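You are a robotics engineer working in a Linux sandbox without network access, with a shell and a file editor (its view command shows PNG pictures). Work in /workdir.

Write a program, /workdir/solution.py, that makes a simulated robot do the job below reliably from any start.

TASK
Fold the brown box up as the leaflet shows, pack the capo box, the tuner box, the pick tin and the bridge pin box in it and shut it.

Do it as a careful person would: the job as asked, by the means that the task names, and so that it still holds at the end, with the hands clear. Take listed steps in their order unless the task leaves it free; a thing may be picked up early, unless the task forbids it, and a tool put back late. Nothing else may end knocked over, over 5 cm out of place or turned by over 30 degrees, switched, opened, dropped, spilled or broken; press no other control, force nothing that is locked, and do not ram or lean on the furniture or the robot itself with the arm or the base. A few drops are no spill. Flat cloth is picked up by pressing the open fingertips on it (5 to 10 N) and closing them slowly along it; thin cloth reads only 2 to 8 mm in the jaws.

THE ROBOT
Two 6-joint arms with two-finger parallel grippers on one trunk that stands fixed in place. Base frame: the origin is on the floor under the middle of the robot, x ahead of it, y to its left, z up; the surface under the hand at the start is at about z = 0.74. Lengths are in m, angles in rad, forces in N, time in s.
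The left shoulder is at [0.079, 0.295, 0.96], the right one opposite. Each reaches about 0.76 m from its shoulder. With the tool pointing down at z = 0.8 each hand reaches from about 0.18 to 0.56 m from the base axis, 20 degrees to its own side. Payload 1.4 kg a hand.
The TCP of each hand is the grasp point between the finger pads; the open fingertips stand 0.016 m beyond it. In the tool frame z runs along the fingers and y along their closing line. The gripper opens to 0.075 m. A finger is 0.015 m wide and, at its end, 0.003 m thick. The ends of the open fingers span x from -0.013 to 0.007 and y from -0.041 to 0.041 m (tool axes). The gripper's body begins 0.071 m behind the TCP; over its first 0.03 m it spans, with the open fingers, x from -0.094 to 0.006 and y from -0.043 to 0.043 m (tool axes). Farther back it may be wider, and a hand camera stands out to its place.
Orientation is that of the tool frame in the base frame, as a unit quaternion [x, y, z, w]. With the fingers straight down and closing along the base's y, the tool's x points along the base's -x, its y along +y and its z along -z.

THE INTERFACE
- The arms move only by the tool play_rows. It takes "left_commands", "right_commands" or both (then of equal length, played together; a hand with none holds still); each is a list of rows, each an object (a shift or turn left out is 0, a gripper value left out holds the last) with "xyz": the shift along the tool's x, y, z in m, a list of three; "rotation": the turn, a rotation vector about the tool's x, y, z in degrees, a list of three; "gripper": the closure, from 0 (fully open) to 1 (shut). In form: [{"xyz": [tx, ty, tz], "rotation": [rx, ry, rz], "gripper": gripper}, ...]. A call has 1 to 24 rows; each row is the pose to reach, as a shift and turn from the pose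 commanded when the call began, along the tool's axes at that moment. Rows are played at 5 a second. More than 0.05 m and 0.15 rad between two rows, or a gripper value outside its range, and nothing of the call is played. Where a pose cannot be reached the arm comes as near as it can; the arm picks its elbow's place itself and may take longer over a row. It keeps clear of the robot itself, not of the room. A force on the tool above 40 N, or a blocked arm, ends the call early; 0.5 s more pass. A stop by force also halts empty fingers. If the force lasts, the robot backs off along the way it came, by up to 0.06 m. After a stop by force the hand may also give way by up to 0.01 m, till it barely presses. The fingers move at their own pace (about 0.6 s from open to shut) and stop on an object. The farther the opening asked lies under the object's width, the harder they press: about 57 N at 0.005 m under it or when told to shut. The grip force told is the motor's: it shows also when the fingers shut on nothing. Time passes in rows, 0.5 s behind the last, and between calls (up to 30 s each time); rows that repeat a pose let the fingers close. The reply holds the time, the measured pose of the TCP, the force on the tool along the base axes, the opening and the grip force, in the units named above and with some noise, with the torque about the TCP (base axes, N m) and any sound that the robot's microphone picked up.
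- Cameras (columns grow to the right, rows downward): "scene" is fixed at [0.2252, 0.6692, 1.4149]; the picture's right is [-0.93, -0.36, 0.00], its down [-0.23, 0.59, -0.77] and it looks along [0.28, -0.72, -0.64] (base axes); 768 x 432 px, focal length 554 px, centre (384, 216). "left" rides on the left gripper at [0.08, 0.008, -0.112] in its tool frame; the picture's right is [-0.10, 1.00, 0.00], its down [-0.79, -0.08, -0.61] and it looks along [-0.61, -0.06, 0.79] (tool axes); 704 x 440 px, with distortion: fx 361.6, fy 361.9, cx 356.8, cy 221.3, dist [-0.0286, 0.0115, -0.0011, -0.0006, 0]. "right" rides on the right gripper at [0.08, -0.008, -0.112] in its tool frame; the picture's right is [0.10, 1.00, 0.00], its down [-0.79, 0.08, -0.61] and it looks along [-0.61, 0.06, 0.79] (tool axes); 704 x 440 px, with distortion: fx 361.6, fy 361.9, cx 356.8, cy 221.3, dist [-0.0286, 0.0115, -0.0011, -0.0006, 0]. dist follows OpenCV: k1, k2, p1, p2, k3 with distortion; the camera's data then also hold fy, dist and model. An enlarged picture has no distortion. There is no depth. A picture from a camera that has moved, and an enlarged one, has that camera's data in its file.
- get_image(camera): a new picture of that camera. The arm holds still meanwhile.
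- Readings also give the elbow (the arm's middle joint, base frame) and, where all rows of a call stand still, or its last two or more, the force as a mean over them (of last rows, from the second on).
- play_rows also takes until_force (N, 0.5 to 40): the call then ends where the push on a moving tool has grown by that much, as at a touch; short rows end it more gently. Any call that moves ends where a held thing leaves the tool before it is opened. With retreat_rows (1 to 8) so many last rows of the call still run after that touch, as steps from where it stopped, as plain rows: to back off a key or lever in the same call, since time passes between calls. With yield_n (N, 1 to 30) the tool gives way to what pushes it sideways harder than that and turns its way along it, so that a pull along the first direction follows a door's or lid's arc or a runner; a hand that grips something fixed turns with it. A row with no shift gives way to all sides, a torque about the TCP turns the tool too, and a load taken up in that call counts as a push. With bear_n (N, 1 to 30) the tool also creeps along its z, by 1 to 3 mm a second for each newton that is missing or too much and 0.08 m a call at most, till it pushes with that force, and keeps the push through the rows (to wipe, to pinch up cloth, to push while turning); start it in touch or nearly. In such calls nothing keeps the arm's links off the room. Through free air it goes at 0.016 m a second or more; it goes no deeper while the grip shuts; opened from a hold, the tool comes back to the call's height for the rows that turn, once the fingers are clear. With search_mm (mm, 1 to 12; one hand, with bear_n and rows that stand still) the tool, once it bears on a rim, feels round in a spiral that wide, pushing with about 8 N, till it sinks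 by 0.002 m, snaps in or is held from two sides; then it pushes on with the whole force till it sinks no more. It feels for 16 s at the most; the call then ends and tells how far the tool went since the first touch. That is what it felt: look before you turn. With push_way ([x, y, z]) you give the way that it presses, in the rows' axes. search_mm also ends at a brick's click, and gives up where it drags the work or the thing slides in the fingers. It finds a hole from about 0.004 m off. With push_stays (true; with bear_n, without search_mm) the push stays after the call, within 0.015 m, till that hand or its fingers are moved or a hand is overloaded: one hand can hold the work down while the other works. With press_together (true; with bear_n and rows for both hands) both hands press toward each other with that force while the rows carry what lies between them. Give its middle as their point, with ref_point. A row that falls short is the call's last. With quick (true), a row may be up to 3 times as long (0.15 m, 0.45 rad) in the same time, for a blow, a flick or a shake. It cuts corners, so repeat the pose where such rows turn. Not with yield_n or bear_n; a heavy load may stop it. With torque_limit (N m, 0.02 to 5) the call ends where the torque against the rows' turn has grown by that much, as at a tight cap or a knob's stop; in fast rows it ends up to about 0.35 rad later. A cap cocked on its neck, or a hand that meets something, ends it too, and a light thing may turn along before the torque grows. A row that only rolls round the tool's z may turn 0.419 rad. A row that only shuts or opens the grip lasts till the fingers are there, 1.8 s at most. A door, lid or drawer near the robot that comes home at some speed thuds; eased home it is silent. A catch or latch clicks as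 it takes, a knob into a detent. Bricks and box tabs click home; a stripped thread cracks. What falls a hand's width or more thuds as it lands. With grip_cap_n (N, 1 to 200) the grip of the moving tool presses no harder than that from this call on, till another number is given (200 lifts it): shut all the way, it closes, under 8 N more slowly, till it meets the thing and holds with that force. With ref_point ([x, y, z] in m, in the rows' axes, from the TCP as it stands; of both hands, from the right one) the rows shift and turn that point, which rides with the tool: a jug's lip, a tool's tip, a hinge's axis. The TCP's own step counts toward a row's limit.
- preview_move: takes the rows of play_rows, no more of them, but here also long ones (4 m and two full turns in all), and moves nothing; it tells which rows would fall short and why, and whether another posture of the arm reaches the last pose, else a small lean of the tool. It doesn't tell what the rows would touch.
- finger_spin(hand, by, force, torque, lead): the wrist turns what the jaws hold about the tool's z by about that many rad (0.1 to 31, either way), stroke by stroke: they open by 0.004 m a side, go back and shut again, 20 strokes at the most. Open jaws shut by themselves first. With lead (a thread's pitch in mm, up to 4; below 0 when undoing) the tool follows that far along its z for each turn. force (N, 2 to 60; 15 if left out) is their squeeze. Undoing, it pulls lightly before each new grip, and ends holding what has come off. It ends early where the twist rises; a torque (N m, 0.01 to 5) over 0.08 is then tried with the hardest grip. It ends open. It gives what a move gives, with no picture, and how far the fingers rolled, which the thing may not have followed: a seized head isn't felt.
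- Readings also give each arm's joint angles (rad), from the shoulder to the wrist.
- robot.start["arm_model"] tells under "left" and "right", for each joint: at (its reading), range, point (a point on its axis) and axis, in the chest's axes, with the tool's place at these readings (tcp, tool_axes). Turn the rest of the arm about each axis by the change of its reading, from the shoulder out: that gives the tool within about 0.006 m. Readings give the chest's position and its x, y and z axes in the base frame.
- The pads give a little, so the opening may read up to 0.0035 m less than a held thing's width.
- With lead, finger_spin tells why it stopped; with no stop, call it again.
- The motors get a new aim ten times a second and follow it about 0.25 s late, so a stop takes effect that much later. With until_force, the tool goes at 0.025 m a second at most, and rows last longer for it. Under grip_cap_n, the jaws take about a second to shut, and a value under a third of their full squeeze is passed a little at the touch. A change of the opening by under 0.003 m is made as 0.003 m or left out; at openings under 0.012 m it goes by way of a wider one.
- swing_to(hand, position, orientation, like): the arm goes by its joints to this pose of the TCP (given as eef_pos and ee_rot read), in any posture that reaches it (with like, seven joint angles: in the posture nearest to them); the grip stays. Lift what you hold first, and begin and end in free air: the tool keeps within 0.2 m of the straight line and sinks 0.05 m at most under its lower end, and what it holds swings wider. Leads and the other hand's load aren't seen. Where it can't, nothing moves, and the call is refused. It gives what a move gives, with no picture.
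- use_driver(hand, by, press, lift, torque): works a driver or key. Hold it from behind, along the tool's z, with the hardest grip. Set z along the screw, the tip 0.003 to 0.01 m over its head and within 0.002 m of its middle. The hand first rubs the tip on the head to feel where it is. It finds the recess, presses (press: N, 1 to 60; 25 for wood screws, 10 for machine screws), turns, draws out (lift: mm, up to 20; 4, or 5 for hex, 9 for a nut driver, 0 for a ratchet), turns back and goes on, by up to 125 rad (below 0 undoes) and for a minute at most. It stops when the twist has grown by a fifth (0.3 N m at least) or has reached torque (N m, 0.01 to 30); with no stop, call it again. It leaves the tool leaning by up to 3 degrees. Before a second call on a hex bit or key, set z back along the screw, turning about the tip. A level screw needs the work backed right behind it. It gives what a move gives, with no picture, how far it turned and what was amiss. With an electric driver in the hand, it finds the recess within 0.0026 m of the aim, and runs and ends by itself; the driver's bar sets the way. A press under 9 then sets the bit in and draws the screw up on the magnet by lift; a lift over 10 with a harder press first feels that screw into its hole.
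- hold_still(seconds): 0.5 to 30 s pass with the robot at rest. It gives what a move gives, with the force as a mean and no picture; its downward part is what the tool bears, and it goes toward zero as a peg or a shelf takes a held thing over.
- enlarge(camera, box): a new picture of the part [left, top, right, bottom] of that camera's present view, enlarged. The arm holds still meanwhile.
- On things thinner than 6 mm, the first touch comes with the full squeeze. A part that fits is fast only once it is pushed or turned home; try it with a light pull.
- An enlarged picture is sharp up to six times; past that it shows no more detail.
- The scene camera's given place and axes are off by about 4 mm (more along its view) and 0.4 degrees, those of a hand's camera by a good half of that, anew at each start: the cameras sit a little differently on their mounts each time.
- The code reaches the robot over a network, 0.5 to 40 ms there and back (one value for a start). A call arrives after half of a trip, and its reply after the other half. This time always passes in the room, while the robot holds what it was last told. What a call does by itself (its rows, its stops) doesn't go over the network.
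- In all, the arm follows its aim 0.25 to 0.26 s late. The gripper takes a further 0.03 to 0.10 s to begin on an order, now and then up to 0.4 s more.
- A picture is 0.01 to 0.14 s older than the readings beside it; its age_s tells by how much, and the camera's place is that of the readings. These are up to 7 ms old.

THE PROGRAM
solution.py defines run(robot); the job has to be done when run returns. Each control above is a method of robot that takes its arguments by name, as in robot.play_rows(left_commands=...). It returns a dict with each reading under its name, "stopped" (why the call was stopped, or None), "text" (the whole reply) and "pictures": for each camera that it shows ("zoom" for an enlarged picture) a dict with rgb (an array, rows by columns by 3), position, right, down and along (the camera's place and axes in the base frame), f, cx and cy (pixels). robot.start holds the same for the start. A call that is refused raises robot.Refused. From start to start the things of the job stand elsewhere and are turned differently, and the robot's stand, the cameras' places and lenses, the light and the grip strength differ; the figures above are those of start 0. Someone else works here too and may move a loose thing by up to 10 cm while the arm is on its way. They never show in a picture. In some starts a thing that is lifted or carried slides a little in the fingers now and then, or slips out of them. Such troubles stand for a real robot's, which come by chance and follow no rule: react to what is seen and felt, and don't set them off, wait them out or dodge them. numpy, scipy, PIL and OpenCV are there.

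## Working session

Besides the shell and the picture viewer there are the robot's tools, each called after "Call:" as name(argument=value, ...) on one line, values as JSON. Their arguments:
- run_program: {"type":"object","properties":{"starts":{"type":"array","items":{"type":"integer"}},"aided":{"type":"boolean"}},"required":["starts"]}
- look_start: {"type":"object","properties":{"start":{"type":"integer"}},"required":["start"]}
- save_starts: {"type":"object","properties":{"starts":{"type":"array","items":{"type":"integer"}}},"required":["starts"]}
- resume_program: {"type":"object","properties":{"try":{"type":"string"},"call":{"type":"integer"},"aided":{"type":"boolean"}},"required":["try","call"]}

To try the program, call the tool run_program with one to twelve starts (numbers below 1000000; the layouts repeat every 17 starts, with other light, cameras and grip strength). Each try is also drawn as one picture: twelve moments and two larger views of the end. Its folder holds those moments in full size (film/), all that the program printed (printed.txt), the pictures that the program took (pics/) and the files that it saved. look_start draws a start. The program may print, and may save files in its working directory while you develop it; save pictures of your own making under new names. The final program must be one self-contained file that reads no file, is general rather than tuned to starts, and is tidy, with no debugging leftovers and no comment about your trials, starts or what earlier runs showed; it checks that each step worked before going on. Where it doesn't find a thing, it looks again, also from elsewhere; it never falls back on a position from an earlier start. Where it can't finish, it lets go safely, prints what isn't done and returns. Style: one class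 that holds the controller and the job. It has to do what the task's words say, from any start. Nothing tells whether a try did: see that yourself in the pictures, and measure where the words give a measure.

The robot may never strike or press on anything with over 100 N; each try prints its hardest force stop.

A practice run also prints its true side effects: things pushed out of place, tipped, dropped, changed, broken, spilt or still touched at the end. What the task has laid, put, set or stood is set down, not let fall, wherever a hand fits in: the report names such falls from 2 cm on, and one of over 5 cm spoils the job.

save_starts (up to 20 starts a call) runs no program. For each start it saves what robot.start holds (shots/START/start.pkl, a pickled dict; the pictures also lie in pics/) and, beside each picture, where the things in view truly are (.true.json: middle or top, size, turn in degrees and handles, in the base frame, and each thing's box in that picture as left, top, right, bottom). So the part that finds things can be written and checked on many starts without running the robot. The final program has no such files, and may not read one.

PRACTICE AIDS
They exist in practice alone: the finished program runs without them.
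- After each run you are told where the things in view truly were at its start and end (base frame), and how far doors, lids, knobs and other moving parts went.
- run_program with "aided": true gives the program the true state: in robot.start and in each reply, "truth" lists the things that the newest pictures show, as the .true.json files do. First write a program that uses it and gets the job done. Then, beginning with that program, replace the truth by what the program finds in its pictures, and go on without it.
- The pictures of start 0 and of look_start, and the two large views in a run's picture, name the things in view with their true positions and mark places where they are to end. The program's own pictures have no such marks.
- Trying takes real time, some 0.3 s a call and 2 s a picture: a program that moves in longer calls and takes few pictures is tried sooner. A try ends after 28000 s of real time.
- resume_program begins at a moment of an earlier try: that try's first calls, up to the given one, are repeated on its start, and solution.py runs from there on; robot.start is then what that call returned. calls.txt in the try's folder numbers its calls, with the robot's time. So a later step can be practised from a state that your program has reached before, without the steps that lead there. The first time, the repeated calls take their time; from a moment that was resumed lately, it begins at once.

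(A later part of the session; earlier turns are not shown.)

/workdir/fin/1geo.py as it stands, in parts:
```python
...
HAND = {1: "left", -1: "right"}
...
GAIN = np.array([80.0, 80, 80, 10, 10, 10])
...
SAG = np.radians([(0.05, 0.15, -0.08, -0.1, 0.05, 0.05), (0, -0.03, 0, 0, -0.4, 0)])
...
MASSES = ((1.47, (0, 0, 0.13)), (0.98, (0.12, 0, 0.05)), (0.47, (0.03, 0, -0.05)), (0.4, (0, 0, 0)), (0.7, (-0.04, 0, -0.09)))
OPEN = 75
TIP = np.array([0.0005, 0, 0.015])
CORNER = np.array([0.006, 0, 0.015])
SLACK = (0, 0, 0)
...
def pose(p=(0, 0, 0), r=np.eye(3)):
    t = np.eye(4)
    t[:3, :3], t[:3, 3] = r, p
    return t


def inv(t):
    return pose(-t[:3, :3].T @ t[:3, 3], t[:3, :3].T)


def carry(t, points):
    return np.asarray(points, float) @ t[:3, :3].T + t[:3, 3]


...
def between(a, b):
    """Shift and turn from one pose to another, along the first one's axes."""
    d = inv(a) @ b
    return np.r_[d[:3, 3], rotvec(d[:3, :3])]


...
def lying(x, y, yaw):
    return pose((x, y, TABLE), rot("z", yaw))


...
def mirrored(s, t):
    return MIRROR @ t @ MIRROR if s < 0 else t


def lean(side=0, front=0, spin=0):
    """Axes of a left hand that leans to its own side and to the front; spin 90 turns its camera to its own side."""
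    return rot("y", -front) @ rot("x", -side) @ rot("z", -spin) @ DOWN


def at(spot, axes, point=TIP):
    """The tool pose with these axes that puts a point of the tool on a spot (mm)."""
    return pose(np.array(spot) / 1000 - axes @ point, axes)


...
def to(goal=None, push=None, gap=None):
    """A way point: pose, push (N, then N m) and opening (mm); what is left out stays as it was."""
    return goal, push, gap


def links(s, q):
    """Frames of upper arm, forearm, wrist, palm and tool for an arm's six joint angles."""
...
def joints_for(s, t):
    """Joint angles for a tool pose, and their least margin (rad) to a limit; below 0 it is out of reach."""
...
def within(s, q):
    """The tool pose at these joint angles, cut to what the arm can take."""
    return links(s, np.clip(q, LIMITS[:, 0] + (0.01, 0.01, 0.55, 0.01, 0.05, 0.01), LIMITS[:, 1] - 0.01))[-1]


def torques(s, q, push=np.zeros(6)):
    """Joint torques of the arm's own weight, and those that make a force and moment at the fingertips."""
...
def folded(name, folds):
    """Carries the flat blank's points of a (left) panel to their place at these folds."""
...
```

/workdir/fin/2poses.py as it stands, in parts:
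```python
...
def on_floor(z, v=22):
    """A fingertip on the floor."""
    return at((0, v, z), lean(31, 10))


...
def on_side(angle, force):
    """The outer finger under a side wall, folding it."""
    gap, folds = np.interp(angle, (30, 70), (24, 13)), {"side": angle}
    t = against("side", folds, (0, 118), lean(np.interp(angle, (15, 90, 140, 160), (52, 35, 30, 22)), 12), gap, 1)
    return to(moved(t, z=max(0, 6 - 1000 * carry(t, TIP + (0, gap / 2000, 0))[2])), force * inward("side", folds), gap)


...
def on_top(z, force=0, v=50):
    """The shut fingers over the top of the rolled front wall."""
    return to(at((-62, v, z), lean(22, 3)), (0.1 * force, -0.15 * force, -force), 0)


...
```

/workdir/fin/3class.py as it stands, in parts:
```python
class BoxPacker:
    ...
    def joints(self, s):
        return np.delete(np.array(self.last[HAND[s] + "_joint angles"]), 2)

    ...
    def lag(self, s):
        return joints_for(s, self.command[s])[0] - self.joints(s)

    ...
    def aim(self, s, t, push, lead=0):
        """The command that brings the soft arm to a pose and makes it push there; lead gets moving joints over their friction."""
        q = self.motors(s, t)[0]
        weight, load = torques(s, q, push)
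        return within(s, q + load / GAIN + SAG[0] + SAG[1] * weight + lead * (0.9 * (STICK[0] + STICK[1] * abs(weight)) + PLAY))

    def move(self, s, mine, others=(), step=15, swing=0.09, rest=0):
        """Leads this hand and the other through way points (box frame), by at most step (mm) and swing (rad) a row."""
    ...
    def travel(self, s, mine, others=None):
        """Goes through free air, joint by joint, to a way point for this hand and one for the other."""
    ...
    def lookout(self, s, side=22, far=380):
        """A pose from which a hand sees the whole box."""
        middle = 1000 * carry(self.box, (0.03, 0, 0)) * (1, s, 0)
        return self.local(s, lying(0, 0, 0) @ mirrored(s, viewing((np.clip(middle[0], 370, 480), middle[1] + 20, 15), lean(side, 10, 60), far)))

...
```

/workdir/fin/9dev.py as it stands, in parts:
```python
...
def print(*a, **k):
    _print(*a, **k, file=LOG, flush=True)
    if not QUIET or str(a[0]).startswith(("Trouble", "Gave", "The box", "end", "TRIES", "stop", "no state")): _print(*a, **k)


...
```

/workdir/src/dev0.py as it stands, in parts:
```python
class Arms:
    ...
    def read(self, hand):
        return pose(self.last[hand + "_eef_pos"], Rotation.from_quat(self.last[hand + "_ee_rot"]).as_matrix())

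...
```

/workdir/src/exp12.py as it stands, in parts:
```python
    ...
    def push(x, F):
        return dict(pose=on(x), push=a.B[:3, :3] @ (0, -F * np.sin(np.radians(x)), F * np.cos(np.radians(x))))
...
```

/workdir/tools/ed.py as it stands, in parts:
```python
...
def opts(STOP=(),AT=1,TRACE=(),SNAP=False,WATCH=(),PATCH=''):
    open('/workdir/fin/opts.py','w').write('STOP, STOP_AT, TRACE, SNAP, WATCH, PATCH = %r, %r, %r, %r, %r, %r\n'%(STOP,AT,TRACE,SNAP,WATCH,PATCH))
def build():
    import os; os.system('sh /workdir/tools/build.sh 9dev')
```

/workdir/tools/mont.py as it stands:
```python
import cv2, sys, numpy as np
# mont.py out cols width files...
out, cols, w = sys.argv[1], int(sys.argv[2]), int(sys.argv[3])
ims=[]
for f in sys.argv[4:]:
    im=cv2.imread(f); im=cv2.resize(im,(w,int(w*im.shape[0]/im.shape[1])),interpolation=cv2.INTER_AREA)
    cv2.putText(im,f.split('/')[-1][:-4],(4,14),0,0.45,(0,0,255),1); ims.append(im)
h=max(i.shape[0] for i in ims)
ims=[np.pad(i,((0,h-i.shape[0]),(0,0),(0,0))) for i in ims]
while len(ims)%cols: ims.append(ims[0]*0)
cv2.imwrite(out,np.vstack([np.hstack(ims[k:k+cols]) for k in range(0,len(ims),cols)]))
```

```bash
cd /workdir && cat > tmp/e1.py <<'EOF'
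import sys; sys.path.insert(0,'/workdir/tools'); from ed import *
PATCH='''
p=packer
for s,v,axes in ((1,-40,lean(40,10)),(1,60,lean(31,10)),(-1,-40,lean(31,10))):
    p.travel(s, to(at((0,v,60),axes),gap=0))
    p.move(s,[at((0,v,4),axes),to(push=(0,0,-8))],rest=1)
    try:
        for f in range(10,37,2):
            cmd=p.aim(s,p.goal[s],np.r_[0,0,-f,0,0,0.])
            p.move(s,[to(push=(0,0,-f))],rest=3)
            last=(f,p.lag(s).round(3),round(1000*np.linalg.norm(p.command[s][:3,3]-links(s,p.joints(s))[-1][:3,3])),np.round(p.last[HAND[s]+"_force"]))
    except RuntimeError as e: print("stop",f,str(e)[:70])
    print("stop last ok",s,v,last)
    p.move(s,[to(push=SLACK),to(),at((0,v,60),axes)]) if 0 else None
    p.push[s]=np.zeros(6); p.move(s,[to(),at((0,v,80),axes)]); p.travel(s,p.lookout(s))
raise SystemExit("stop")
'''
opts({},1,(),False,(),PATCH); build()
EOF
python3 tmp/e1.py
```

```text
(no output)
```

Call:
resume_program(try="086_start15", call=43, aided=true)

```text
start 15: the program crashed; ended at 80 s after 2 calls; force stops 0; side effects: none; picture: runs/087_start15/film.png
truly, at the start (base frame, m): brown box middle [0.355, -0.131, 0.741], turned -77.0 degrees; capo box middle [0.262, 0.133, 0.749], turned -15.0 degrees; brown box inside top [0.357, -0.131, 0.743], turned -77.0 degrees; tuner box middle [0.512, -0.297, 0.749], turned -10.0 degrees; pick tin middle [0.43, 0.118, 0.748], turned -121.0 degrees; bridge pin box middle [0.431, -0.319, 0.748], turned -94.0 degrees; brown box left side middle [0.33, -0.025, 0.741], turned to 0.0 degrees (shut 90.0, open 0.0); brown box left front ear middle [0.238, -0.047, 0.741], turned to -0.0 degrees (shut 90.0, open 0.0); brown box left back ear middle [0.419, -0.004, 0.741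], turned to 0.0 degrees (shut 90.0, open 0.0); brown box front wall middle [0.266, -0.153, 0.741], turned to -0.0 degrees (shut 90.0, open 0.0); brown box wall top middle [0.241, -0.159, 0.741], turned to -0.0 degrees (shut 90.0, open 0.0); brown box inner wall middle [0.216, -0.165, 0.741], turned to 0.0 degrees (shut 90.0, open 0.0); brown box right front ear middle [0.289, -0.259, 0.741], turned to -0.0 degrees (shut 90.0, open 0.0); brown box right side middle [0.38, -0.238, 0.741], turned to 0.0 degrees (shut 90.0, open 0.0); brown box back wall middle [0.444, -0.11, 0.741], turned to -0.0 degrees (shut 90.0, open 0.0); brown box left lid wing middle [0.508, 0.007, 0.741], turned to 0.0 degrees (shut 90.0, open 0.0)
truly, at the end (base frame, m): brown box middle [0.355, -0.132, 0.741], turned -77.0 degrees; capo box middle [0.262, 0.133, 0.749], turned -15.0 degrees; brown box inside top [0.357, -0.131, 0.743], turned -77.0 degrees; tuner box middle [0.512, -0.297, 0.749], turned -10.0 degrees; pick tin middle [0.43, 0.118, 0.748], turned -121.0 degrees; bridge pin box middle [0.431, -0.319, 0.748], turned -94.0 degrees; brown box right back ear middle [0.469, -0.216, 0.742], turned to 0.1 degrees (shut 90.0, open 0.0); brown box front wall middle [0.266, -0.153, 0.742], turned to -0.0 degrees (shut 90.0, open 0.0); brown box right side middle [0.38, -0.238, 0.742], turned to 0.1 degrees (shut 90.0, open 0.0); brown box wall top middle [0.241, -0.159, 0.742], turned to -0.0 degrees (shut 90.0, open 0.0); brown box right front ear middle [0.289, -0.259, 0.742], turned to -0.0 degrees (shut 90.0, open 0.0); brown box right lid wing middle [0.554, -0.186, 0.742], turned to 0.0 degrees (shut 90.0, open 0.0); brown box back wall middle [0.444, -0.11, 0.742], turned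 to 0.0 degrees (shut 90.0, open 0.0); brown box inner wall middle [0.216, -0.165, 0.741], turned to -0.0 degrees (shut 90.0, open 0.0); brown box left side middle [0.33, -0.025, 0.742], turned to 0.1 degrees (shut 90.0, open 0.0); brown box lid middle [0.529, -0.09, 0.742], turned to -0.0 degrees (shut 90.0, open 0.0)
truly, parts that move: brown box left side turns from 90 (shut) to 0 (open) degrees: 0 at the start, 0 to 0.1 on the way, 0.1 at the end; brown box left front ear turns from 90 (shut) to 0 (open) degrees: -0 at the start, -0 to -0 on the way, -0 at the end; brown box left back ear turns from 90 (shut) to 0 (open) degrees: 0 at the start, 0 to 0.1 on the way, 0.1 at the end; brown box front wall turns from 90 (shut) to 0 (open) degrees: -0 at the start, -0 to -0 on the way, -0 at the end; brown box wall top turns from 90 (shut) to 0 (open) degrees: -0 at the start, -0 to -0 on the way, -0 at the end; brown box inner wall turns from 90 (shut) to 0 (open) degrees: 0 at the start, 0 to 0 on the way, -0 at the end; brown box right front ear turns from 90 (shut) to 0 (open) degrees: -0 at the start, -0 to -0 on the way, -0 at the end; brown box right side turns from 90 (shut) to 0 (open) degrees: 0 at the start, 0 to 0.1 on the way, 0.1 at the end
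state 086_start15/state_43_74.80.pkl
   >> call 45 t=79.7 left hand out of reach, approached as far as the arm can: row 3 (row 3: the arm would meet the other arm; short by 0.011 m and 0.0 rad)
Traceback (most recent call last):
  File "solution.py", line 1555, in run
    exec(PATCH, {**globals(), "packer": packer, "robot": robot})
    ~~~~^^^^^^^^^^^^^^^^^^^^^^^^^^^^^^^^^^^^^^^^^^^^^^^^^^^^^^^^
  File "<string>", line 5, in <module>
  File "solution.py", line 1457, in move
    super().move(s, mine, others, **options)
    ~~~~~~~~~~~~^^^^^^^^^^^^^^^^^^^^^^^^^^^^
  File "solution.py", line 731, in move
    self.play(*self.in_short_rows(rows, gaps))
    ~~~~~~~~~^^^^^^^^^^^^^^^^^^^^^^^^^^^^^^^^^
  File "solution.py", line 672, in play
    raise RuntimeError(reply["stopped"] or "a pose was out of reach")
RuntimeError: a pose was out of reach
```

```bash
cd /workdir && sed -i 's/^    p.travel(s, to(at((0,v,60),axes),gap=0))/    p.travel(-s, to(at((0,300,200),lean(10,10,20)))); p.travel(s, to(at((0,v,60),axes),gap=0))/' tmp/e1.py && python3 tmp/e1.py
```

```text
(no output)
```

Call:
resume_program(try="086_start15", call=43, aided=true)

```text
start 15: the program ran to its end; ended at 150 s after 42 calls; force stops 0; side effects: none; picture: runs/088_start15/film.png
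truly, at the start (base frame, m): brown box middle [0.355, -0.131, 0.741], turned -77.0 degrees; capo box middle [0.262, 0.133, 0.749], turned -15.0 degrees; brown box inside top [0.357, -0.131, 0.743], turned -77.0 degrees; tuner box middle [0.512, -0.297, 0.749], turned -10.0 degrees; pick tin middle [0.43, 0.118, 0.748], turned -121.0 degrees; bridge pin box middle [0.431, -0.319, 0.748], turned -94.0 degrees; brown box left side middle [0.33, -0.025, 0.741], turned to 0.0 degrees (shut 90.0, open 0.0); brown box left front ear middle [0.238, -0.047, 0.741], turned to -0.0 degrees (shut 90.0, open 0.0); brown box left back ear middle [0.419, -0.004, 0.741], turned to 0.0 degrees (shut 90.0, open 0.0); brown box front wall middle [0.266, -0.153, 0.741], turned to -0.0 degrees (shut 90.0, open 0.0); brown box wall top middle [0.241, -0.159, 0.741], turned to -0.0 degrees (shut 90.0, open 0.0); brown box inner wall middle [0.216, -0.165, 0.741], turned to 0.0 degrees (shut 90.0, open 0.0); brown box right front ear middle [0.289, -0.259, 0.741], turned to -0.0 degrees (shut 90.0, open 0.0); brown box right side middle [0.38, -0.238, 0.741], turned to 0.0 degrees (shut 90.0, open 0.0); brown box back wall middle [0.444, -0.11, 0.741], turned to -0.0 degrees (shut 90.0, open 0.0); brown box left lid wing middle [0.508, 0.007, 0.741], turned to 0.0 degrees (shut 90.0, open 0.0)
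truly, at the end (base frame, m): brown box middle [0.346, -0.12, 0.741], turned -78.0 degrees; capo box middle [0.262, 0.133, 0.749], turned -15.0 degrees; brown box inside top [0.348, -0.119, 0.743], turned -78.0 degrees; tuner box middle [0.512, -0.297, 0.749], turned -10.0 degrees; pick tin middle [0.43, 0.118, 0.748], turned -121.0 degrees; bridge pin box middle [0.431, -0.319, 0.748], turned -94.0 degrees; brown box right front ear middle [0.277, -0.246, 0.742], turned to 0.0 degrees (shut 90.0, open 0.0); brown box right side middle [0.369, -0.226, 0.742], turned to 0.1 degrees (shut 90.0, open 0.0); brown box front wall middle [0.256, -0.139, 0.742], turned to 0.0 degrees (shut 90.0, open 0.0); brown box wall top middle [0.231, -0.144, 0.742], turned to -0.0 degrees (shut 90.0, open 0.0); brown box right back ear middle [0.458, -0.207, 0.742], turned to 0.1 degrees (shut 90.0, open 0.0); brown box inner wall middle [0.206, -0.15, 0.742], turned to -0.0 degrees (shut 90.0, open 0.0); brown box left side middle [0.323, -0.013, 0.742], turned to 0.1 degrees (shut 90.0, open 0.0); power lead middle [0.302, -0.462, 0.743]; brown box left front ear middle [0.231, -0.033, 0.742], turned to 0.1 degrees (shut 90.0, open 0.0); brown box left back ear middle [0.412, 0.006, 0.742], turned to 0.3 degrees (shut 90.0, open 0.0)
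truly, parts that move: brown box left side turns from 90 (shut) to 0 (open) degrees: 0 at the start, 0 to 0.1 on the way, 0.1 at the end; brown box left front ear turns from 90 (shut) to 0 (open) degrees: -0 at the start, -0 to 0.1 on the way, 0.1 at the end; brown box left back ear turns from 90 (shut) to 0 (open) degrees: 0 at the start, 0 to 0.3 on the way, 0.3 at the end; brown box front wall turns from 90 (shut) to 0 (open) degrees: -0 at the start, -0 to -0 on the way, 0 at the end; brown box wall top turns from 90 (shut) to 0 (open) degrees: -0 at the start, -0 to -0 on the way, -0 at the end; brown box inner wall turns from 90 (shut) to 0 (open) degrees: 0 at the start, 0 to 0 on the way, -0 at the end; brown box right front ear turns from 90 (shut) to 0 (open) degrees: -0 at the start, -0 to -0 on the way, 0 at the end; brown box right side turns from 90 (shut) to 0 (open) degrees: 0 at the start, 0 to 0.1 on the way, 0.1 at the end
state 086_start15/state_43_74.80.pkl
   >> call 50 t=89.5 stopped: stopped in row 4 (left hand): the arm was blocked; the commanded pose is now the measured one
stop 16 stopped in row 4 (left hand): the arm was blocked; the commanded pose 
stop last ok 1 -40 (14, array([ 0.001,  0.104,  0.055,  0.163,  0.059, -0.037]), 119, array([-1.,  2., 15.]))
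   >> call 64 t=112.7 left hand out of reach, approached as far as the arm can: row 1 (row 1: the arm would meet the robot's body; short by 0.004 m and 0.017 rad)
stop 26 a pose was out of reach
stop last ok 1 60 (24, array([-0.004,  0.13 ,  0.07 ,  0.202,  0.129, -0.044]), 136, array([-2.,  1., 24.]))
stop last ok -1 -40 (36, array([-0.002,  0.112,  0.062,  0.026,  0.31 , -0.094]), 97, array([ 1.,  2., 28.]))
stop
end c85 t=150 box 346 -120 z741 yaw 12 tilt 0 
TRIES {} troubles ()
```

```bash
cd /workdir && cat > tmp/c1.py <<'EOF'
import sys; sys.path.insert(0,'/workdir')
exec(open('/workdir/fin/1geo.py').read()); exec(open('/workdir/fin/2poses.py').read())
np.set_printoptions(suppress=True,precision=3)
def lagof(s,box,t,push):
    T=box@mirrored(s,t); q=joints_for(s,T)[0]
    f=np.r_[box[:3,:3]@(np.array(push)*(1,s,1)),0,0,0]
    w,l=torques(s,q,f); d=l/GAIN+SAG[0]+SAG[1]*w
    c=within(s,q+d); b=between(T,c)
    return d.round(3),(1000*(c[:3,3]-T[:3,3])).round(0),round(1000*np.linalg.norm(b[:3])),np.linalg.norm(b[3:]).round(2)
b15=lying(.349,-.137,12.5)
print('15 hold',lagof(1,b15@pose((.041,0,0)),on_floor(4),(0,0,-20)))
print('15 pin',lagof(1,b15@pose((.041,0,0)),at((-20,102,3),lean(33,0,90),CORNER),(0,0,-22)))
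print('exp1 16',lagof(1,b15,at((0,-40,4),lean(40,10)),(0,0,-16)))
print('exp1 14',lagof(1,b15,at((0,-40,4),lean(40,10)),(0,0,-14)))
print('exp2 24',lagof(1,b15,at((0,60,4),lean(31,10)),(0,0,-24)))
for n,b,s in (('8',lying(.39,.05,-12),-1),('0',lying(.39,.053,7),-1),('1',lying(.42,.02,-9),-1),('11',lying(.39,-.05,10),1),('3',lying(.39,.085,10),-1)):
    print(n,'hold',lagof(s,b,on_floor(4),(0,0,-20)))
    for f in (23,30):
        t,p,g=on_side(157,f); print('   side',f,lagof(-s,b,t,p),lagof(s,b,t,p)[2])
t,p,g=on_side(157,23); print('15 left side',lagof(1,b15@pose((.041,0,0)),t,p))
t,p,g=on_top(49,30); print('top',lagof(1,lying(.4,-.03,0),t,p))
EOF
python3 tmp/c1.py; sed -n 55,62p runs/086_start15/calls.txt | cut -c1-300
```

```text
15 hold (array([ 0.001,  0.121,  0.073,  0.213,  0.112, -0.044]), array([-65.,  89., -87.]), 140, np.float64(0.42))
15 pin (array([0.001, 0.114, 0.071, 0.191, 0.063, 0.001]), array([-65.,  80., -64.]), 121, np.float64(0.38))
exp1 16 (array([ 0.001,  0.104,  0.064,  0.227,  0.086, -0.044]), array([-52.,  86., -93.]), 137, np.float64(0.4))
exp1 14 (array([ 0.001,  0.09 ,  0.056,  0.198,  0.075, -0.039]), array([-44.,  74., -83.]), 120, np.float64(0.35))
exp2 24 (array([ 0.001,  0.131,  0.08 ,  0.261,  0.129, -0.053]), array([-73., 108., -84.]), 155, np.float64(0.49))
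8 hold (array([ 0.001,  0.106,  0.064,  0.188,  0.13 , -0.044]), array([-64., -73., -71.]), 120, np.float64(0.38))
   side 23 (array([0.043, 0.092, 0.047, 0.011, 0.001, 0.001]), array([-47.,   1., -40.]), 61, np.float64(0.16)) 57
   side 30 (array([0.056, 0.12 , 0.062, 0.015, 0.001, 0.001]), array([-62.,   3., -51.]), 80, np.float64(0.21)) 74
0 hold (array([ 0.001,  0.107,  0.06 ,  0.111,  0.167, -0.044]), array([-46., -62., -69.]), 104, np.float64(0.31))
   side 23 (array([0.034, 0.081, 0.034, 0.008, 0.008, 0.001]), array([-37.,   3., -34.]), 50, np.float64(0.13)) 69
   side 30 (array([0.044, 0.106, 0.045, 0.011, 0.011, 0.001]), array([-48.,   5., -44.]), 65, np.float64(0.17)) 90
1 hold (array([ 0.001,  0.107,  0.062,  0.156,  0.148, -0.044]), array([-62., -63., -70.]), 113, np.float64(0.35))
   side 23 (array([0.046, 0.1  , 0.049, 0.011, 0.003, 0.001]), array([-49.,   2., -48.]), 69, np.float64(0.17)) 62
   side 30 (array([0.059, 0.131, 0.064, 0.014, 0.004, 0.001]), array([-66.,   4., -61.]), 90, np.float64(0.22)) 81
11 hold (array([ 0.001,  0.106,  0.064,  0.18 ,  0.135, -0.044]), array([-62.,  72., -70.]), 118, np.float64(0.37))
   side 23 (array([0.042, 0.091, 0.046, 0.011, 0.001, 0.001]), array([-46.,  -1., -39.]), 60, np.float64(0.15)) 58
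   side 30 (array([0.055, 0.119, 0.061, 0.015, 0.002, 0.001]), array([-61.,  -3., -50.]), 79, np.float64(0.2)) 76
3 hold (array([ 0.001,  0.113,  0.063,  0.111,  0.166, -0.044]), array([-44., -66., -75.]), 110, np.float64(0.32))
   side 23 (array([0.033, 0.077, 0.033, 0.009, 0.008, 0.001]), array([-35.,   1., -31.]), 47, np.float64(0.12)) 75
   side 30 (array([0.043, 0.101, 0.043, 0.012, 0.01 , 0.001]), array([-47.,   2., -39.]), 61, np.float64(0.16)) 98
15 left side (array([0.026, 0.103, 0.038, 0.003, 0.016, 0.001]), array([-34.,  21., -56.]), 69, np.float64(0.15))
top (array([ 0.006,  0.125,  0.059, -0.039,  0.196, -0.031]), array([-14.,  46., -65.]), 81, np.float64(0.24))
55 91.8 s play_rows
56 97.0 s play_rows
57 98.9 s play_rows
58 101.9 s play_rows
59 107.3 s play_rows
60 112.7 s play_rows
61 113.7 s play_rows
62 114.8 s play_rows
```

```bash
cd /workdir && cat > tmp/e2.py <<'EOF'
import sys; sys.path.insert(0,'/workdir/tools'); from ed import *
G.sub('''OPEN = 75
''','''STRAIN = 0.112  # the farthest that a command may lie beyond the tool, lest the arm count as blocked
OPEN = 75
''')
C.sub('''        weight, load = torques(s, q, push)
        return within(s, q + load / GAIN + SAG[0]''','''        weight, load = torques(s, q, push)
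        if push.any():
            load *= STRAIN / max(STRAIN, np.linalg.norm(between(links(s, q)[-1], links(s, q + load / GAIN)[-1])[:3]))
        return within(s, q + load / GAIN + SAG[0]''')
opts({'the right side':1,'placing':1},1,('the left side',),True,('side',),''); build()
EOF
python3 tmp/e2.py
```

```text
(no output)
```

Call:
resume_program(try="086_start8", call=50, aided=true)

```text
start 8: the program ran to its end; ended at 145 s after 39 calls; force stops 0; side effects: none; picture: runs/089_start8/film.png
truly, at the start (base frame, m): brown box middle [0.301, 0.048, 0.741], turned -100.0 degrees; capo box middle [0.296, 0.251, 0.749], turned 150.0 degrees; brown box inside top [0.302, 0.048, 0.743], turned -100.0 degrees; tuner box middle [0.324, -0.208, 0.749], turned -77.0 degrees; pick tin middle [0.354, 0.349, 0.748], turned 167.0 degrees; bridge pin box middle [0.409, -0.165, 0.748], turned 94.0 degrees; brown box right side middle [0.281, -0.059, 0.741], turned to 0.0 degrees (shut 90.0, open 0.0); brown box right front ear middle [0.189, -0.042, 0.741], turned to -0.0 degrees (shut 90.0, open 0.0); brown box right back ear middle [0.371, -0.075, 0.741], turned to 0.0 degrees (shut 90.0, open 0.0); brown box front wall middle [0.211, 0.065, 0.741], turned to -0.0 degrees (shut 90.0, open 0.0); brown box wall top middle [0.185, 0.069, 0.741], turned to -0.0 degrees (shut 90.0, open 0.0); brown box back wall middle [0.391, 0.032, 0.741], turned to -0.0 degrees (shut 90.0, open 0.0); brown box left side middle [0.32, 0.156, 0.741], turned to 0.0 degrees (shut 90.0, open 0.0); brown box inner wall middle [0.16, 0.074, 0.741], turned to -0.0 degrees (shut 90.0, open 0.0); brown box left back ear middle [0.41, 0.139, 0.741], turned to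 0.0 degrees (shut 90.0, open 0.0); brown box right lid wing middle [0.461, -0.081, 0.741], turned to 0.0 degrees (shut 90.0, open 0.0)
truly, at the end (base frame, m): brown box middle [0.354, 0.052, 0.741], turned -103.0 degrees; capo box middle [0.296, 0.251, 0.749], turned 150.0 degrees; brown box inside top [0.355, 0.052, 0.743], turned -103.0 degrees; tuner box middle [0.324, -0.208, 0.749], turned -77.0 degrees; pick tin middle [0.354, 0.349, 0.748], turned 167.0 degrees; bridge pin box middle [0.409, -0.165, 0.748], turned 94.0 degrees; brown box left front ear middle [0.284, 0.164, 0.763], turned to -7.1 degrees (shut 90.0, open 0.0); brown box left side middle [0.374, 0.139, 0.764], turned to 82.0 degrees (shut 90.0, open 0.0); brown box right side middle [0.329, -0.054, 0.746], turned to 11.7 degrees (shut 90.0, open 0.0); brown box right front ear middle [0.237, -0.032, 0.746], turned to 0.3 degrees (shut 90.0, open 0.0); brown box right back ear middle [0.418, -0.074, 0.747], turned to 1.2 degrees (shut 90.0, open 0.0); brown box front wall middle [0.264, 0.073, 0.742], turned to 0.4 degrees (shut 90.0, open 0.0); brown box left back ear middle [0.464, 0.121, 0.763], turned to -7.1 degrees (shut 90.0, open 0.0); brown box wall top middle [0.239, 0.079, 0.742], turned to -0.0 degrees (shut 90.0, open 0.0); brown box inner wall middle [0.214, 0.085, 0.742], turned to 0.0 degrees (shut 90.0, open 0.0); power plug middle [0.36, -0.291, 0.746], turned -90.0 degrees
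truly, parts that move: brown box right side turns from 90 (shut) to 0 (open) degrees: 0 at the start, 0 to 22.3 on the way, 11.7 at the end; brown box right front ear turns from 90 (shut) to 0 (open) degrees: -0 at the start, -0 to 0.3 on the way, 0.3 at the end; brown box right back ear turns from 90 (shut) to 0 (open) degrees: 0 at the start, 0 to 1.2 on the way, 1.2 at the end; brown box front wall turns from 90 (shut) to 0 (open) degrees: -0 at the start, -0 to 1.6 on the way, 0.4 at the end; brown box wall top turns from 90 (shut) to 0 (open) degrees: -0 at the start, -0 to -0 on the way, -0 at the end; brown box back wall turns from 90 (shut) to 0 (open) degrees: -0 at the start, -0 to 5.2 on the way, 0 at the end; brown box left side turns from 90 (shut) to 0 (open) degrees: 0 at the start, 0 to 143.5 on the way, 82 at the end; brown box inner wall turns from 90 (shut) to 0 (open) degrees: -0 at the start, -0 to -0 on the way, 0 at the end
 tip [-20. 102.  73.] err [ 0.  5. -0.] gap 74.6
  tip_blank:937 c55 t=94 box 353 53 z742 yaw -13 tilt 0 
         l tip [-14. 101.  23.] err [1. 1. 4.] gap 74.6 | r tip [-21. 101.  19.] err [-1.  4.  1.] gap 74.6
  tip_blank:939 c62 t=101 box 353 53 z741 yaw -13 tilt 0 
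         l tip [-13.  99.   6.] err [1. 2. 2.] gap 74.6 | r tip [-27. 104.   2.] err [-7.  6. -4.] gap 74.6
  tip_blank:940 c64 t=103 box 353 53 z742 yaw -13 tilt 0 
         l tip [-15.  92.   4.] err [-0. -1.  0.] gap 75.0 | r tip [-27. 104.   2.] err [-7.  6. -4.] gap 74.6
  tip_blank:941 c66 t=108 box 351 47 z774 yaw -13 tilt 22 Rside=22 Lside=4
         l tip [-15.  74.  83.] err [-1. -4.  4.] gap 75.0 | r tip [-27. 104.   3.] err [-7.  6. -3.] gap 74.6
  tip_blank:942 c68 t=110 box 353 52 z750 yaw -13 tilt 6 Rside=6
         l tip [-16. 103.  79.] err [-1. -1. -1.] gap 74.6 | r tip [-27. 104.   2.] err [-7.  6. -4.] gap 74.6
  turn_side:960 c70 t=113 box 353 52 z750 yaw -13 tilt 6 Rside=6
         l tip [ -5. 110.  18.] err [-3.  2. -2.] gap 23.6 | r tip [-27. 104.   2.] err [-7.  6. -4.] gap 74.6
  turn_side:961 c73 t=123 box 354 52 z742 yaw -13 tilt 0 Lside=22 Rside=12
         l tip [ -2. 109.  15.] err [ 1.  1. -5.] gap 24.0 | r tip [-5. 28.  1.] err [-5.  6. -3.] gap 0.0
  turn_side:970 c76 t=130 box 354 52 z741 yaw -13 tilt 0 Lside=139 Rside=12
         l tip [-2. 55. 21.] err [-2.  3.  2.] gap 16.3 | r tip [-4. 28. -0.] err [-4.  6. -4.] gap 0.0
  turn_side:973 c78 t=131 box 354 52 z741 yaw -13 tilt 0 Lside=141 Rside=12
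         l tip [-4. 55. 19.] err [-3.  3. -0.] gap 16.3 | r tip [-4. 28. -0.] err [-4.  6. -4.] gap 0.0
  turn_side:973 c80 t=132 box 354 52 z741 yaw -13 tilt 0 Lside=144 Rside=12
         l tip [-5. 53. 17.] err [-4.  2. -2.] gap 16.5 | r tip [-4. 28. -0.] err [-4.  6. -4.] gap 0.0
   >> call 82 t=136.0 stopped: stopped in row 15 (left hand): the held thing left the tool; the commanded pose is now the measured one
  turn_side:974 c83 t=138 box 354 52 z741 yaw -13 tilt 0 Lside=82 Rside=12
         l tip [-2. 97. 64.] err [-1. -3. -3.] gap 12.6 | r tip [-5. 28. -0.] err [-5.  6. -4.] gap 0.0
  turn_side:975 c85 t=142 box 354 52 z741 yaw -13 tilt 0 Lside=82 Rside=12
         l tip [-4. 97. 91.] err [-3. -3. -5.] gap 12.6 | r tip [-2. 39. 72.] err [-2. -1. -3.] gap 0.0
  look[86] t=145 box 348 56 -13 off -6 4 0 Lside=87(82) Rside=10(12) Lfear=-9 Lbear=-6
stop before the right side
end c89 t=145 box 354 52 z741 yaw -13 tilt 0 Lside=82 Rside=12
TRIES {} troubles ()
```

```bash
cd /workdir && ls runs/089_start8/pics | tr '\n' ' '; python3 tools/mont.py tmp/m.png 3 520 $(ls runs/089_start8/pics/*zoom*.png | tail -7 | head -6)
```

```text
066_left.json 066_left.png 067_right.json 067_right.png 071_zoom.json 071_zoom.png 079_zoom.json 079_zoom.png 081_zoom.json 081_zoom.png 084_zoom.json 084_zoom.png 086_zoom.json 086_zoom.png 088_zoom.json 088_zoom.png 092_zoom.json 092_zoom.png 096_zoom.json 096_zoom.png 098_zoom.json 098_zoom.png 100_zoom.json 100_zoom.png 104_zoom.json 104_zoom.png 106_zoom.json 106_zoom.png 109_left.json 109_left.png 110_right.json 110_right.png 
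```

View /workdir/tmp/m.png

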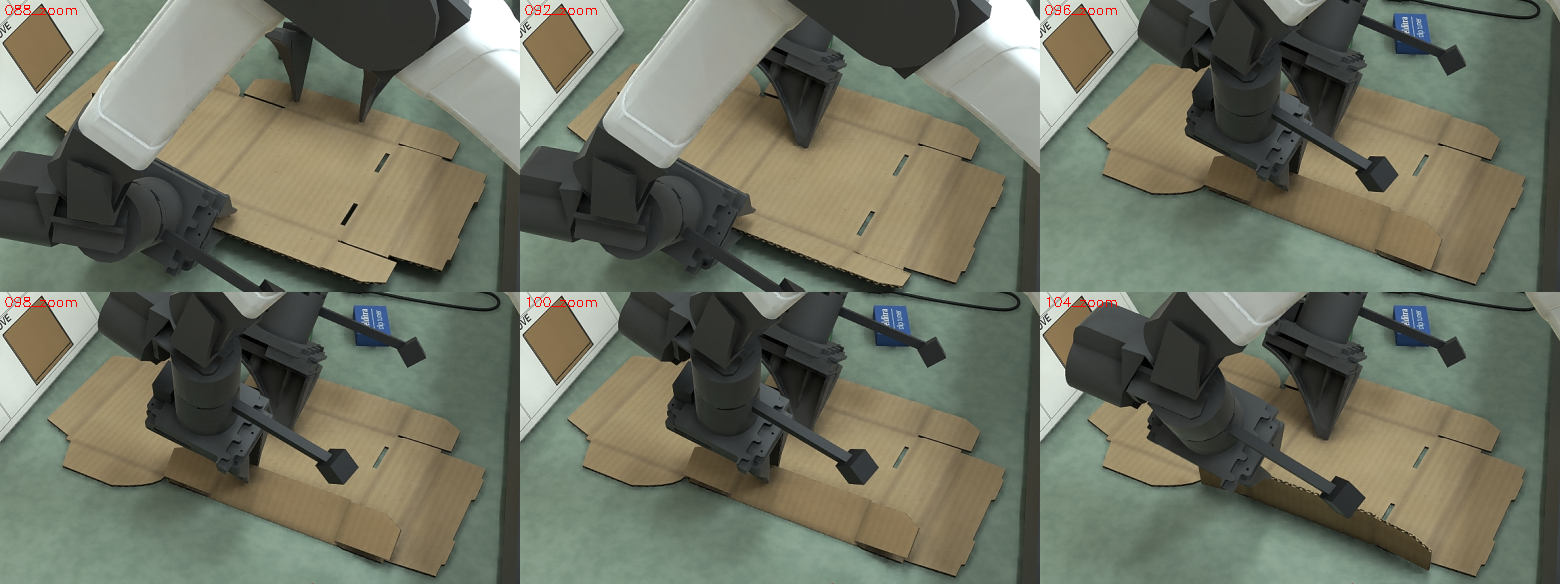

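```bash
cd /workdir && cat > tmp/c2.py <<'EOF'
exec(open('/workdir/fin/1geo.py').read()); exec(open('/workdir/fin/2poses.py').read())
np.set_printoptions(suppress=True,precision=1)
for a in (34,50,66,82,98,109,120,131,142,150,157):
    t,p,g=on_side(a,1)
    F=folded('side',{'side':a})
    o,i=(carry(t,TIP+(0,k*g/2000,0)) for k in (1,-1))
    print(a,g,'mid',1000*carry(t,TIP),'outer',1000*o,'in wall frame outer',1000*carry(inv(F),o),'inner',1000*carry(inv(F),i),'edge in tool',1000*carry(inv(t)@F,(0,.130,.0014)))
EOF
python3 tmp/c2.py; grep -h "turn_side:9[67]" runs/07*/printed.txt runs/07*/log.txt 2>/dev/null | head; grep -l "on_side" tmp/fin_v1/* ; grep -n -A8 "^def on_side" tmp/fin_v1/2poses.py
```

```text
34 22.9 mid [ -1.9 107.7  22.9] outer [ -0.2 115.4  14.6] in wall frame outer [ -0.2 117.8  -3.8] inner [ -3.7 114.3  18.6] edge in tool [-2.   8.3  2.4]
50 18.5 mid [ -1.5 102.   30.3] outer [ -0.1 108.7  24. ] in wall frame outer [ -0.1 118.1  -1.1] inner [ -2.8 119.2  17.2] edge in tool [-1.9  6.1  3.5]
66 14.1 mid [-1.1 95.8 34.1] outer [ -0.1 101.1  29.7] in wall frame outer [ -0.1 118.3  -0.5] inner [ -2.  122.1  13. ] edge in tool [-2.   2.1  4.5]
82 13.0 mid [-0.9 87.3 36.7] outer [-0.1 92.5 32.8] in wall frame outer [ -0.1 118.5  -0.2] inner [ -1.7 124.6  11.2] edge in tool [-2.  -0.3  5.9]
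98 13.0 mid [-0.9 78.2 37. ] outer [-0.1 83.6 33.5] in wall frame outer [ -0.1 118.7  -0.2] inner [ -1.6 127.2   9.5] edge in tool [-1.9 -2.1  7.9]
109 13.0 mid [-0.9 72.2 36. ] outer [-0.1 77.7 32.5] in wall frame outer [ -0.1 118.8  -0.4] inner [ -1.6 128.9   7.7] edge in tool [-1.7 -3.3  9.7]
120 13.0 mid [-0.8 66.5 33.8] outer [-0.1 72.  30.4] in wall frame outer [ -0.1 118.9  -0.6] inner [ -1.5 130.2   5.6] edge in tool [-1.4 -4.1 11.7]
131 13.0 mid [-0.8 61.3 30.6] outer [-0.1 66.8 27.3] in wall frame outer [ -0.1 118.9  -0.8] inner [ -1.5 131.2   3.4] edge in tool [-1.  -4.6 13.8]
142 13.0 mid [-0.8 56.6 26.3] outer [-0.1 62.3 23.2] in wall frame outer [ -0.1 119.   -0.9] inner [ -1.4 131.7   1.2] edge in tool [-0.6 -4.7 15.7]
150 13.0 mid [-0.7 53.7 22.5] outer [-0.1 59.6 19.7] in wall frame outer [ -0.1 119.   -1. ] inner [ -1.3 131.9   0. ] edge in tool [-0.3 -4.6 16.7]
157 13.0 mid [-0.6 51.6 18.9] outer [-0.1 57.5 16.4] in wall frame outer [ -0.1 119.   -1.1] inner [ -1.1 132.   -1. ] edge in tool [-0.  -4.5 17.5]
tmp/fin_v1/2poses.py
tmp/fin_v1/3class.py
15:def on_side(angle, force):
16-    """The outer finger under a side wall, folding it."""
17-    gap, folds = np.interp(angle, (30, 70), (24, 13)), {"side": angle}
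18-    t = against("side", folds, (0, 118), lean(np.interp(angle, (15, 90, 140, 160), (52, 35, 30, 22)), 12), gap, 1)
19-    return to(moved(t, z=max(0, 6 - 1000 * carry(t, TIP + (0, gap / 2000, 0))[2])), force * inward("side", folds), gap)
20-
21-
22-def on_ear(name, angle, force=0, clear=0, up=0):
23-    """The shut fingers on an ear of the upright side wall."""
```

```bash
cd /workdir && cat tools/dry2.py; cat tmp/d3.py
```

```text
# kinematic dry run of the steps; import and call trial()
import sys, pickle, numpy as np
G={}; exec(''.join(open('/workdir/fin/%s.py'%f).read() for f in ('1geo','2poses','3class')),G); globals().update(G)
START=pickle.load(open('/workdir/shots/0/start.pkl','rb'))
LAY=[(.412,.05,6),(.463,.014,-9),(.346,.003,7),(.424,.08,10),(.331,.044,-7),(.425,.002,1),(.39,-.003,-8),(.432,.007,14),(.301,.048,-10),(.429,-.022,19),(.343,-.073,16),(.366,-.052,10),(.356,-.105,-14),(.42,-.018,-3),(.381,-.081,-5),(.355,-.131,13),(.365,-.007,-20)]
def apart(one, two):
    (a, ra), (b, rb) = one, two
    u, v, w = (a[:, 1] - a[:, 0])[:, None], (b[:, 1] - b[:, 0])[None], a[:, None, 0] - b[None, :, 0]
    uu, uv, vv, uw, vw = ((x * y).sum(-1) for x, y in ((u, u), (u, v), (v, v), (u, w), (v, w)))
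    s = np.clip((uv * vw - vv * uw) / (uu * vv - uv * uv + 1e-14), 0, 1)
    t = np.clip((uv * s + vw) / vv, 0, 1)
    s = np.clip((uv * t - uw) / uu, 0, 1)
    return (np.linalg.norm(w + s[..., None] * u - t[..., None] * v, axis=-1) - ra[:, None] - rb).min()
BODY=np.array([(x, y, z) for x in (-0.094, 0.006) for y in (-0.043, 0.043) for z in (-0.071, -0.1)] + [(x, y, -0.12 + z) for x in (0.066, 0.11) for y in (-0.02, 0.02) for z in (-0.02, 0.02)])
class Fake:
    Refused=KeyError
    start=START
class Dry(BoxPacker):
    def __init__(s,box):
        super().__init__(Fake()); s.box=lying(*box); s.t=0; s.reset(); s.intravel=False; s.now={}
        for h in HAND: s.goal[h]=s.placed(h,s.lookout(h)); s.now[h]=s.goal[h]; s.gap[h]=0
    def reset(s): s.w=dict(reach=(9,),j6=(9,),arms=(9,),plate=(9,),hit=(9,),low=(9,)); s.n=0
    def note(s,k,v,*info):
        if v<s.w[k][0]: s.w[k]=(v,s.line,*info)
    def joints(s,h): return joints_for(h,s.now[h])[0] if hasattr(s,'now') else super().joints(h)
    def aim(s,h,t,push,lead=0): return t
    def settle(s,*h): pass
    def holds(s,*a): pass
    def call(s,c,**k): s.t+=1.5
    def in_short_rows(s,r,g): return r,g
    def travel(s,*a):
        s.intravel=True; super().travel(*a); s.intravel=False
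    def play(s,rows,gaps):
        f=sys._getframe()
        while f.f_code.co_name in('play','move','travel'): f=f.f_back
        s.line='%s:%d'%(f.f_code.co_name,f.f_lineno)
        n=len(next(iter(rows.values()))); s.t+=n/5+.5*np.ceil(n/24); fr=panel_frames(s.box,s.folds)
        for k in range(0,n):
            for h in rows: s.now[h]=rows[h][k]
            if k%2 and k<n-1: continue
            g={h:gaps[h][k] if h in gaps else s.gap[h] for h in HAND}; Q={h:joints_for(h,s.now[h]) for h in HAND}
            s.note('arms',apart(*[shell(h,Q[h][0],g[h]) for h in HAND]))
            for h in rows:
                q,m=Q[h]; s.note('reach',m,h,q.round(2)); s.note('j6',2.059-abs(q[5]),h)
                p=carry(s.now[h],np.vstack([finger_points(g[h])[::3],BODY]))
                s.note('plate',np.maximum(p[:,0]-0.166,p[:,2]-0.875).min(),h)
                if s.intravel:
                    s.note('low',p[:,2].min()-TABLE,h)
                    for F,o,part in zip(fr,OUTLINES,PARTS):
                        l=carry(inv(F),p)*1000; i=inside(o,l)
                        if i.any(): s.note('hit',abs(l[i,2]-1.4).min()/1000,h,part)
    def look(s): s.travel(1,*(to(s.lookout(h),gap=0) for h in HAND))
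def prepared(box,stage):
    d=Dry(box)
    for h in HAND:
        if stage>=1: d.expect(h,side=18)
        if stage>=2: d.expect(h,side=86,fear=-22,bear=-22)
        if stage>=3: d.expect(h,side=87,fear=85,bear=85)
        if stage>=4: d.expect(back=15,front=20,inner=59)
        if stage>=5: d.expect(front=89,top=82,inner=97); d.clicks=2
        if stage>=6: d.expect(back=45,lid=42)
        if stage>=8: d.expect(h,wing=92)
        if stage>=9: d.expect(tuck=50)
    return d
STAGE=dict(first=0,second=1,fold_ears=2,crease_ends=3,roll_front=4,latch=5,raise_lid=5,wing1=6,wing2=7,fold_tuck=8,shut=9)
def trial(box,op,s):
    d=prepared(box,STAGE[op])
    if op=='wing2': d.expect(-s,wing=92)
    getattr(d,dict(first='fold_side',second='fold_side',wing1='fold_wing',wing2='fold_wing').get(op,op))(s); d.look()
    return d
def brief(d):
    w=d.w; return '%5.2f %4.2f %3.0f %4.0f'%(w['reach'][0],w['j6'][0],w['arms'][0]*1000,w['plate'][0]*1000)
if __name__=='__main__':
    np.set_printoptions(suppress=True)
    if sys.argv[1]=='one':
        box=[float(x) for x in sys.argv[2:5]]
        for op in sys.argv[5:] or STAGE:
            d=trial(box,op,1); print(op,'t=%.0f'%d.t,*['%s %.3f %s;'%(k,v[0],' '.join(map(str,v[1:]))) for k,v in d.w.items()])
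    else:
        ops=sys.argv[1:]; print('reach j6 arms plate:',*ops)
        for k,b in enumerate(LAY): print('%2d %.3f %6.3f %3d'%(k,*b),*['| '+' / '.join(brief(trial(b,op,s)) for s in HAND) for op in ops])
import sys; sys.path.insert(0,'/workdir/tools')
from dry2 import *
np.set_printoptions(suppress=True,precision=2)
ops=sys.argv[1:]
print(ops)
for x in (0.35,0.36,0.37,0.38):
  for y,yaw in ((0.0,0),(0.03,3),(0.03,-3)):
    print(x,y,'%2d'%yaw,*['| '+' / '.join(brief(trial((x,y,yaw),op,s)) for s in HAND) for op in ops])
```

```bash
cd /workdir && python3 tools/dry2.py second > tmp/a.txt & cd /workdir && sleep 1 && cat > tmp/e3.py <<'EOF'
import sys; sys.path.insert(0,'/workdir/tools'); from ed import *
P.sub('gap, folds = np.interp(angle, (30, 70), (24, 13)), {"side": angle}','gap, folds = np.interp(angle, (30, 70, 109, 135), (24, 14, 14, 20)), {"side": angle}')
opts({'the right side':1,'placing':1},1,('the left side',),False,('side',),''); build()
EOF
python3 tmp/e3.py; python3 tools/dry2.py second > tmp/b.txt; wait; paste tmp/a.txt <(cut -d'|' -f2 tmp/b.txt)
```

```text
reach j6 arms plate: second	reach j6 arms plate: second
 0 0.412  0.050   6 |  0.57 1.23  55   66 /  0.59 1.23  55   81	  0.57 1.23  49   66 /  0.59 1.23  49   81
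 1 0.463  0.014  -9 |  0.47 1.33  55  109 /  0.52 1.33  55   87	  0.47 1.33  49  109 /  0.52 1.33  49   87
 2 0.346  0.003   7 |  0.65 1.45  55   58 /  0.62 1.42  55   62	  0.65 1.45  49   58 /  0.62 1.42  49   62
 3 0.424  0.080  10 |  0.46 1.12  55   50 /  0.53 1.12  55   74	  0.46 1.12  49   50 /  0.53 1.12  49   74
 4 0.331  0.044  -7 |  0.61 1.30  55   57 /  0.61 1.34  55   47	  0.61 1.30  49   57 /  0.61 1.33  49   47
 5 0.425  0.002   1 |  0.62 1.37  55   83 /  0.62 1.37  55   87	  0.62 1.37  49   83 /  0.62 1.37  49   86
 6 0.390 -0.003  -8 |  0.62 1.39  55   75 /  0.65 1.40  55   58	  0.62 1.39  49   75 /  0.65 1.40  49   58
 7 0.432  0.007  14 |  0.56 1.30  55   38 /  0.48 1.27  55   69	  0.56 1.29  49   38 /  0.48 1.27  49   69
 8 0.301  0.048 -10 |  0.61 1.20  55   30 /  0.47 1.23  55    7	  0.61 1.20  49   30 /  0.47 1.22  49    7
 9 0.429 -0.022  19 |  0.46 1.13  55   17 /  0.31 1.11  55   59	  0.46 1.13  49   17 /  0.31 1.11  49   59
10 0.343 -0.073  16 |  0.52 1.13  55   23 /  0.39 1.11  55   53	  0.52 1.13  49   23 /  0.39 1.11  49   53
11 0.366 -0.052  10 |  0.61 1.28  55   50 /  0.57 1.25  55   65	  0.61 1.27  49   50 /  0.57 1.25  49   65
12 0.356 -0.105 -14 |  0.39 1.03  55   59 /  0.31 1.03  55   34	  0.38 1.03  49   59 /  0.31 1.03  49   34
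13 0.420 -0.018  -3 |  0.61 1.33  55   86 /  0.61 1.33  55   79	  0.61 1.33  49   86 /  0.61 1.33  49   78
14 0.381 -0.081  -5 |  0.55 1.14  55   78 /  0.50 1.14  55   70	  0.55 1.14  49   78 /  0.50 1.14  49   70
15 0.355 -0.131  13 |  0.48 0.98  55   38 /  0.29 0.98  55   59	  0.48 0.98  49   38 /  0.29 0.98  49   59
16 0.365 -0.007 -20 |  0.33 1.19  55   52 /  0.42 1.21  55   10	  0.33 1.19  49   52 /  0.42 1.21  49   10
```

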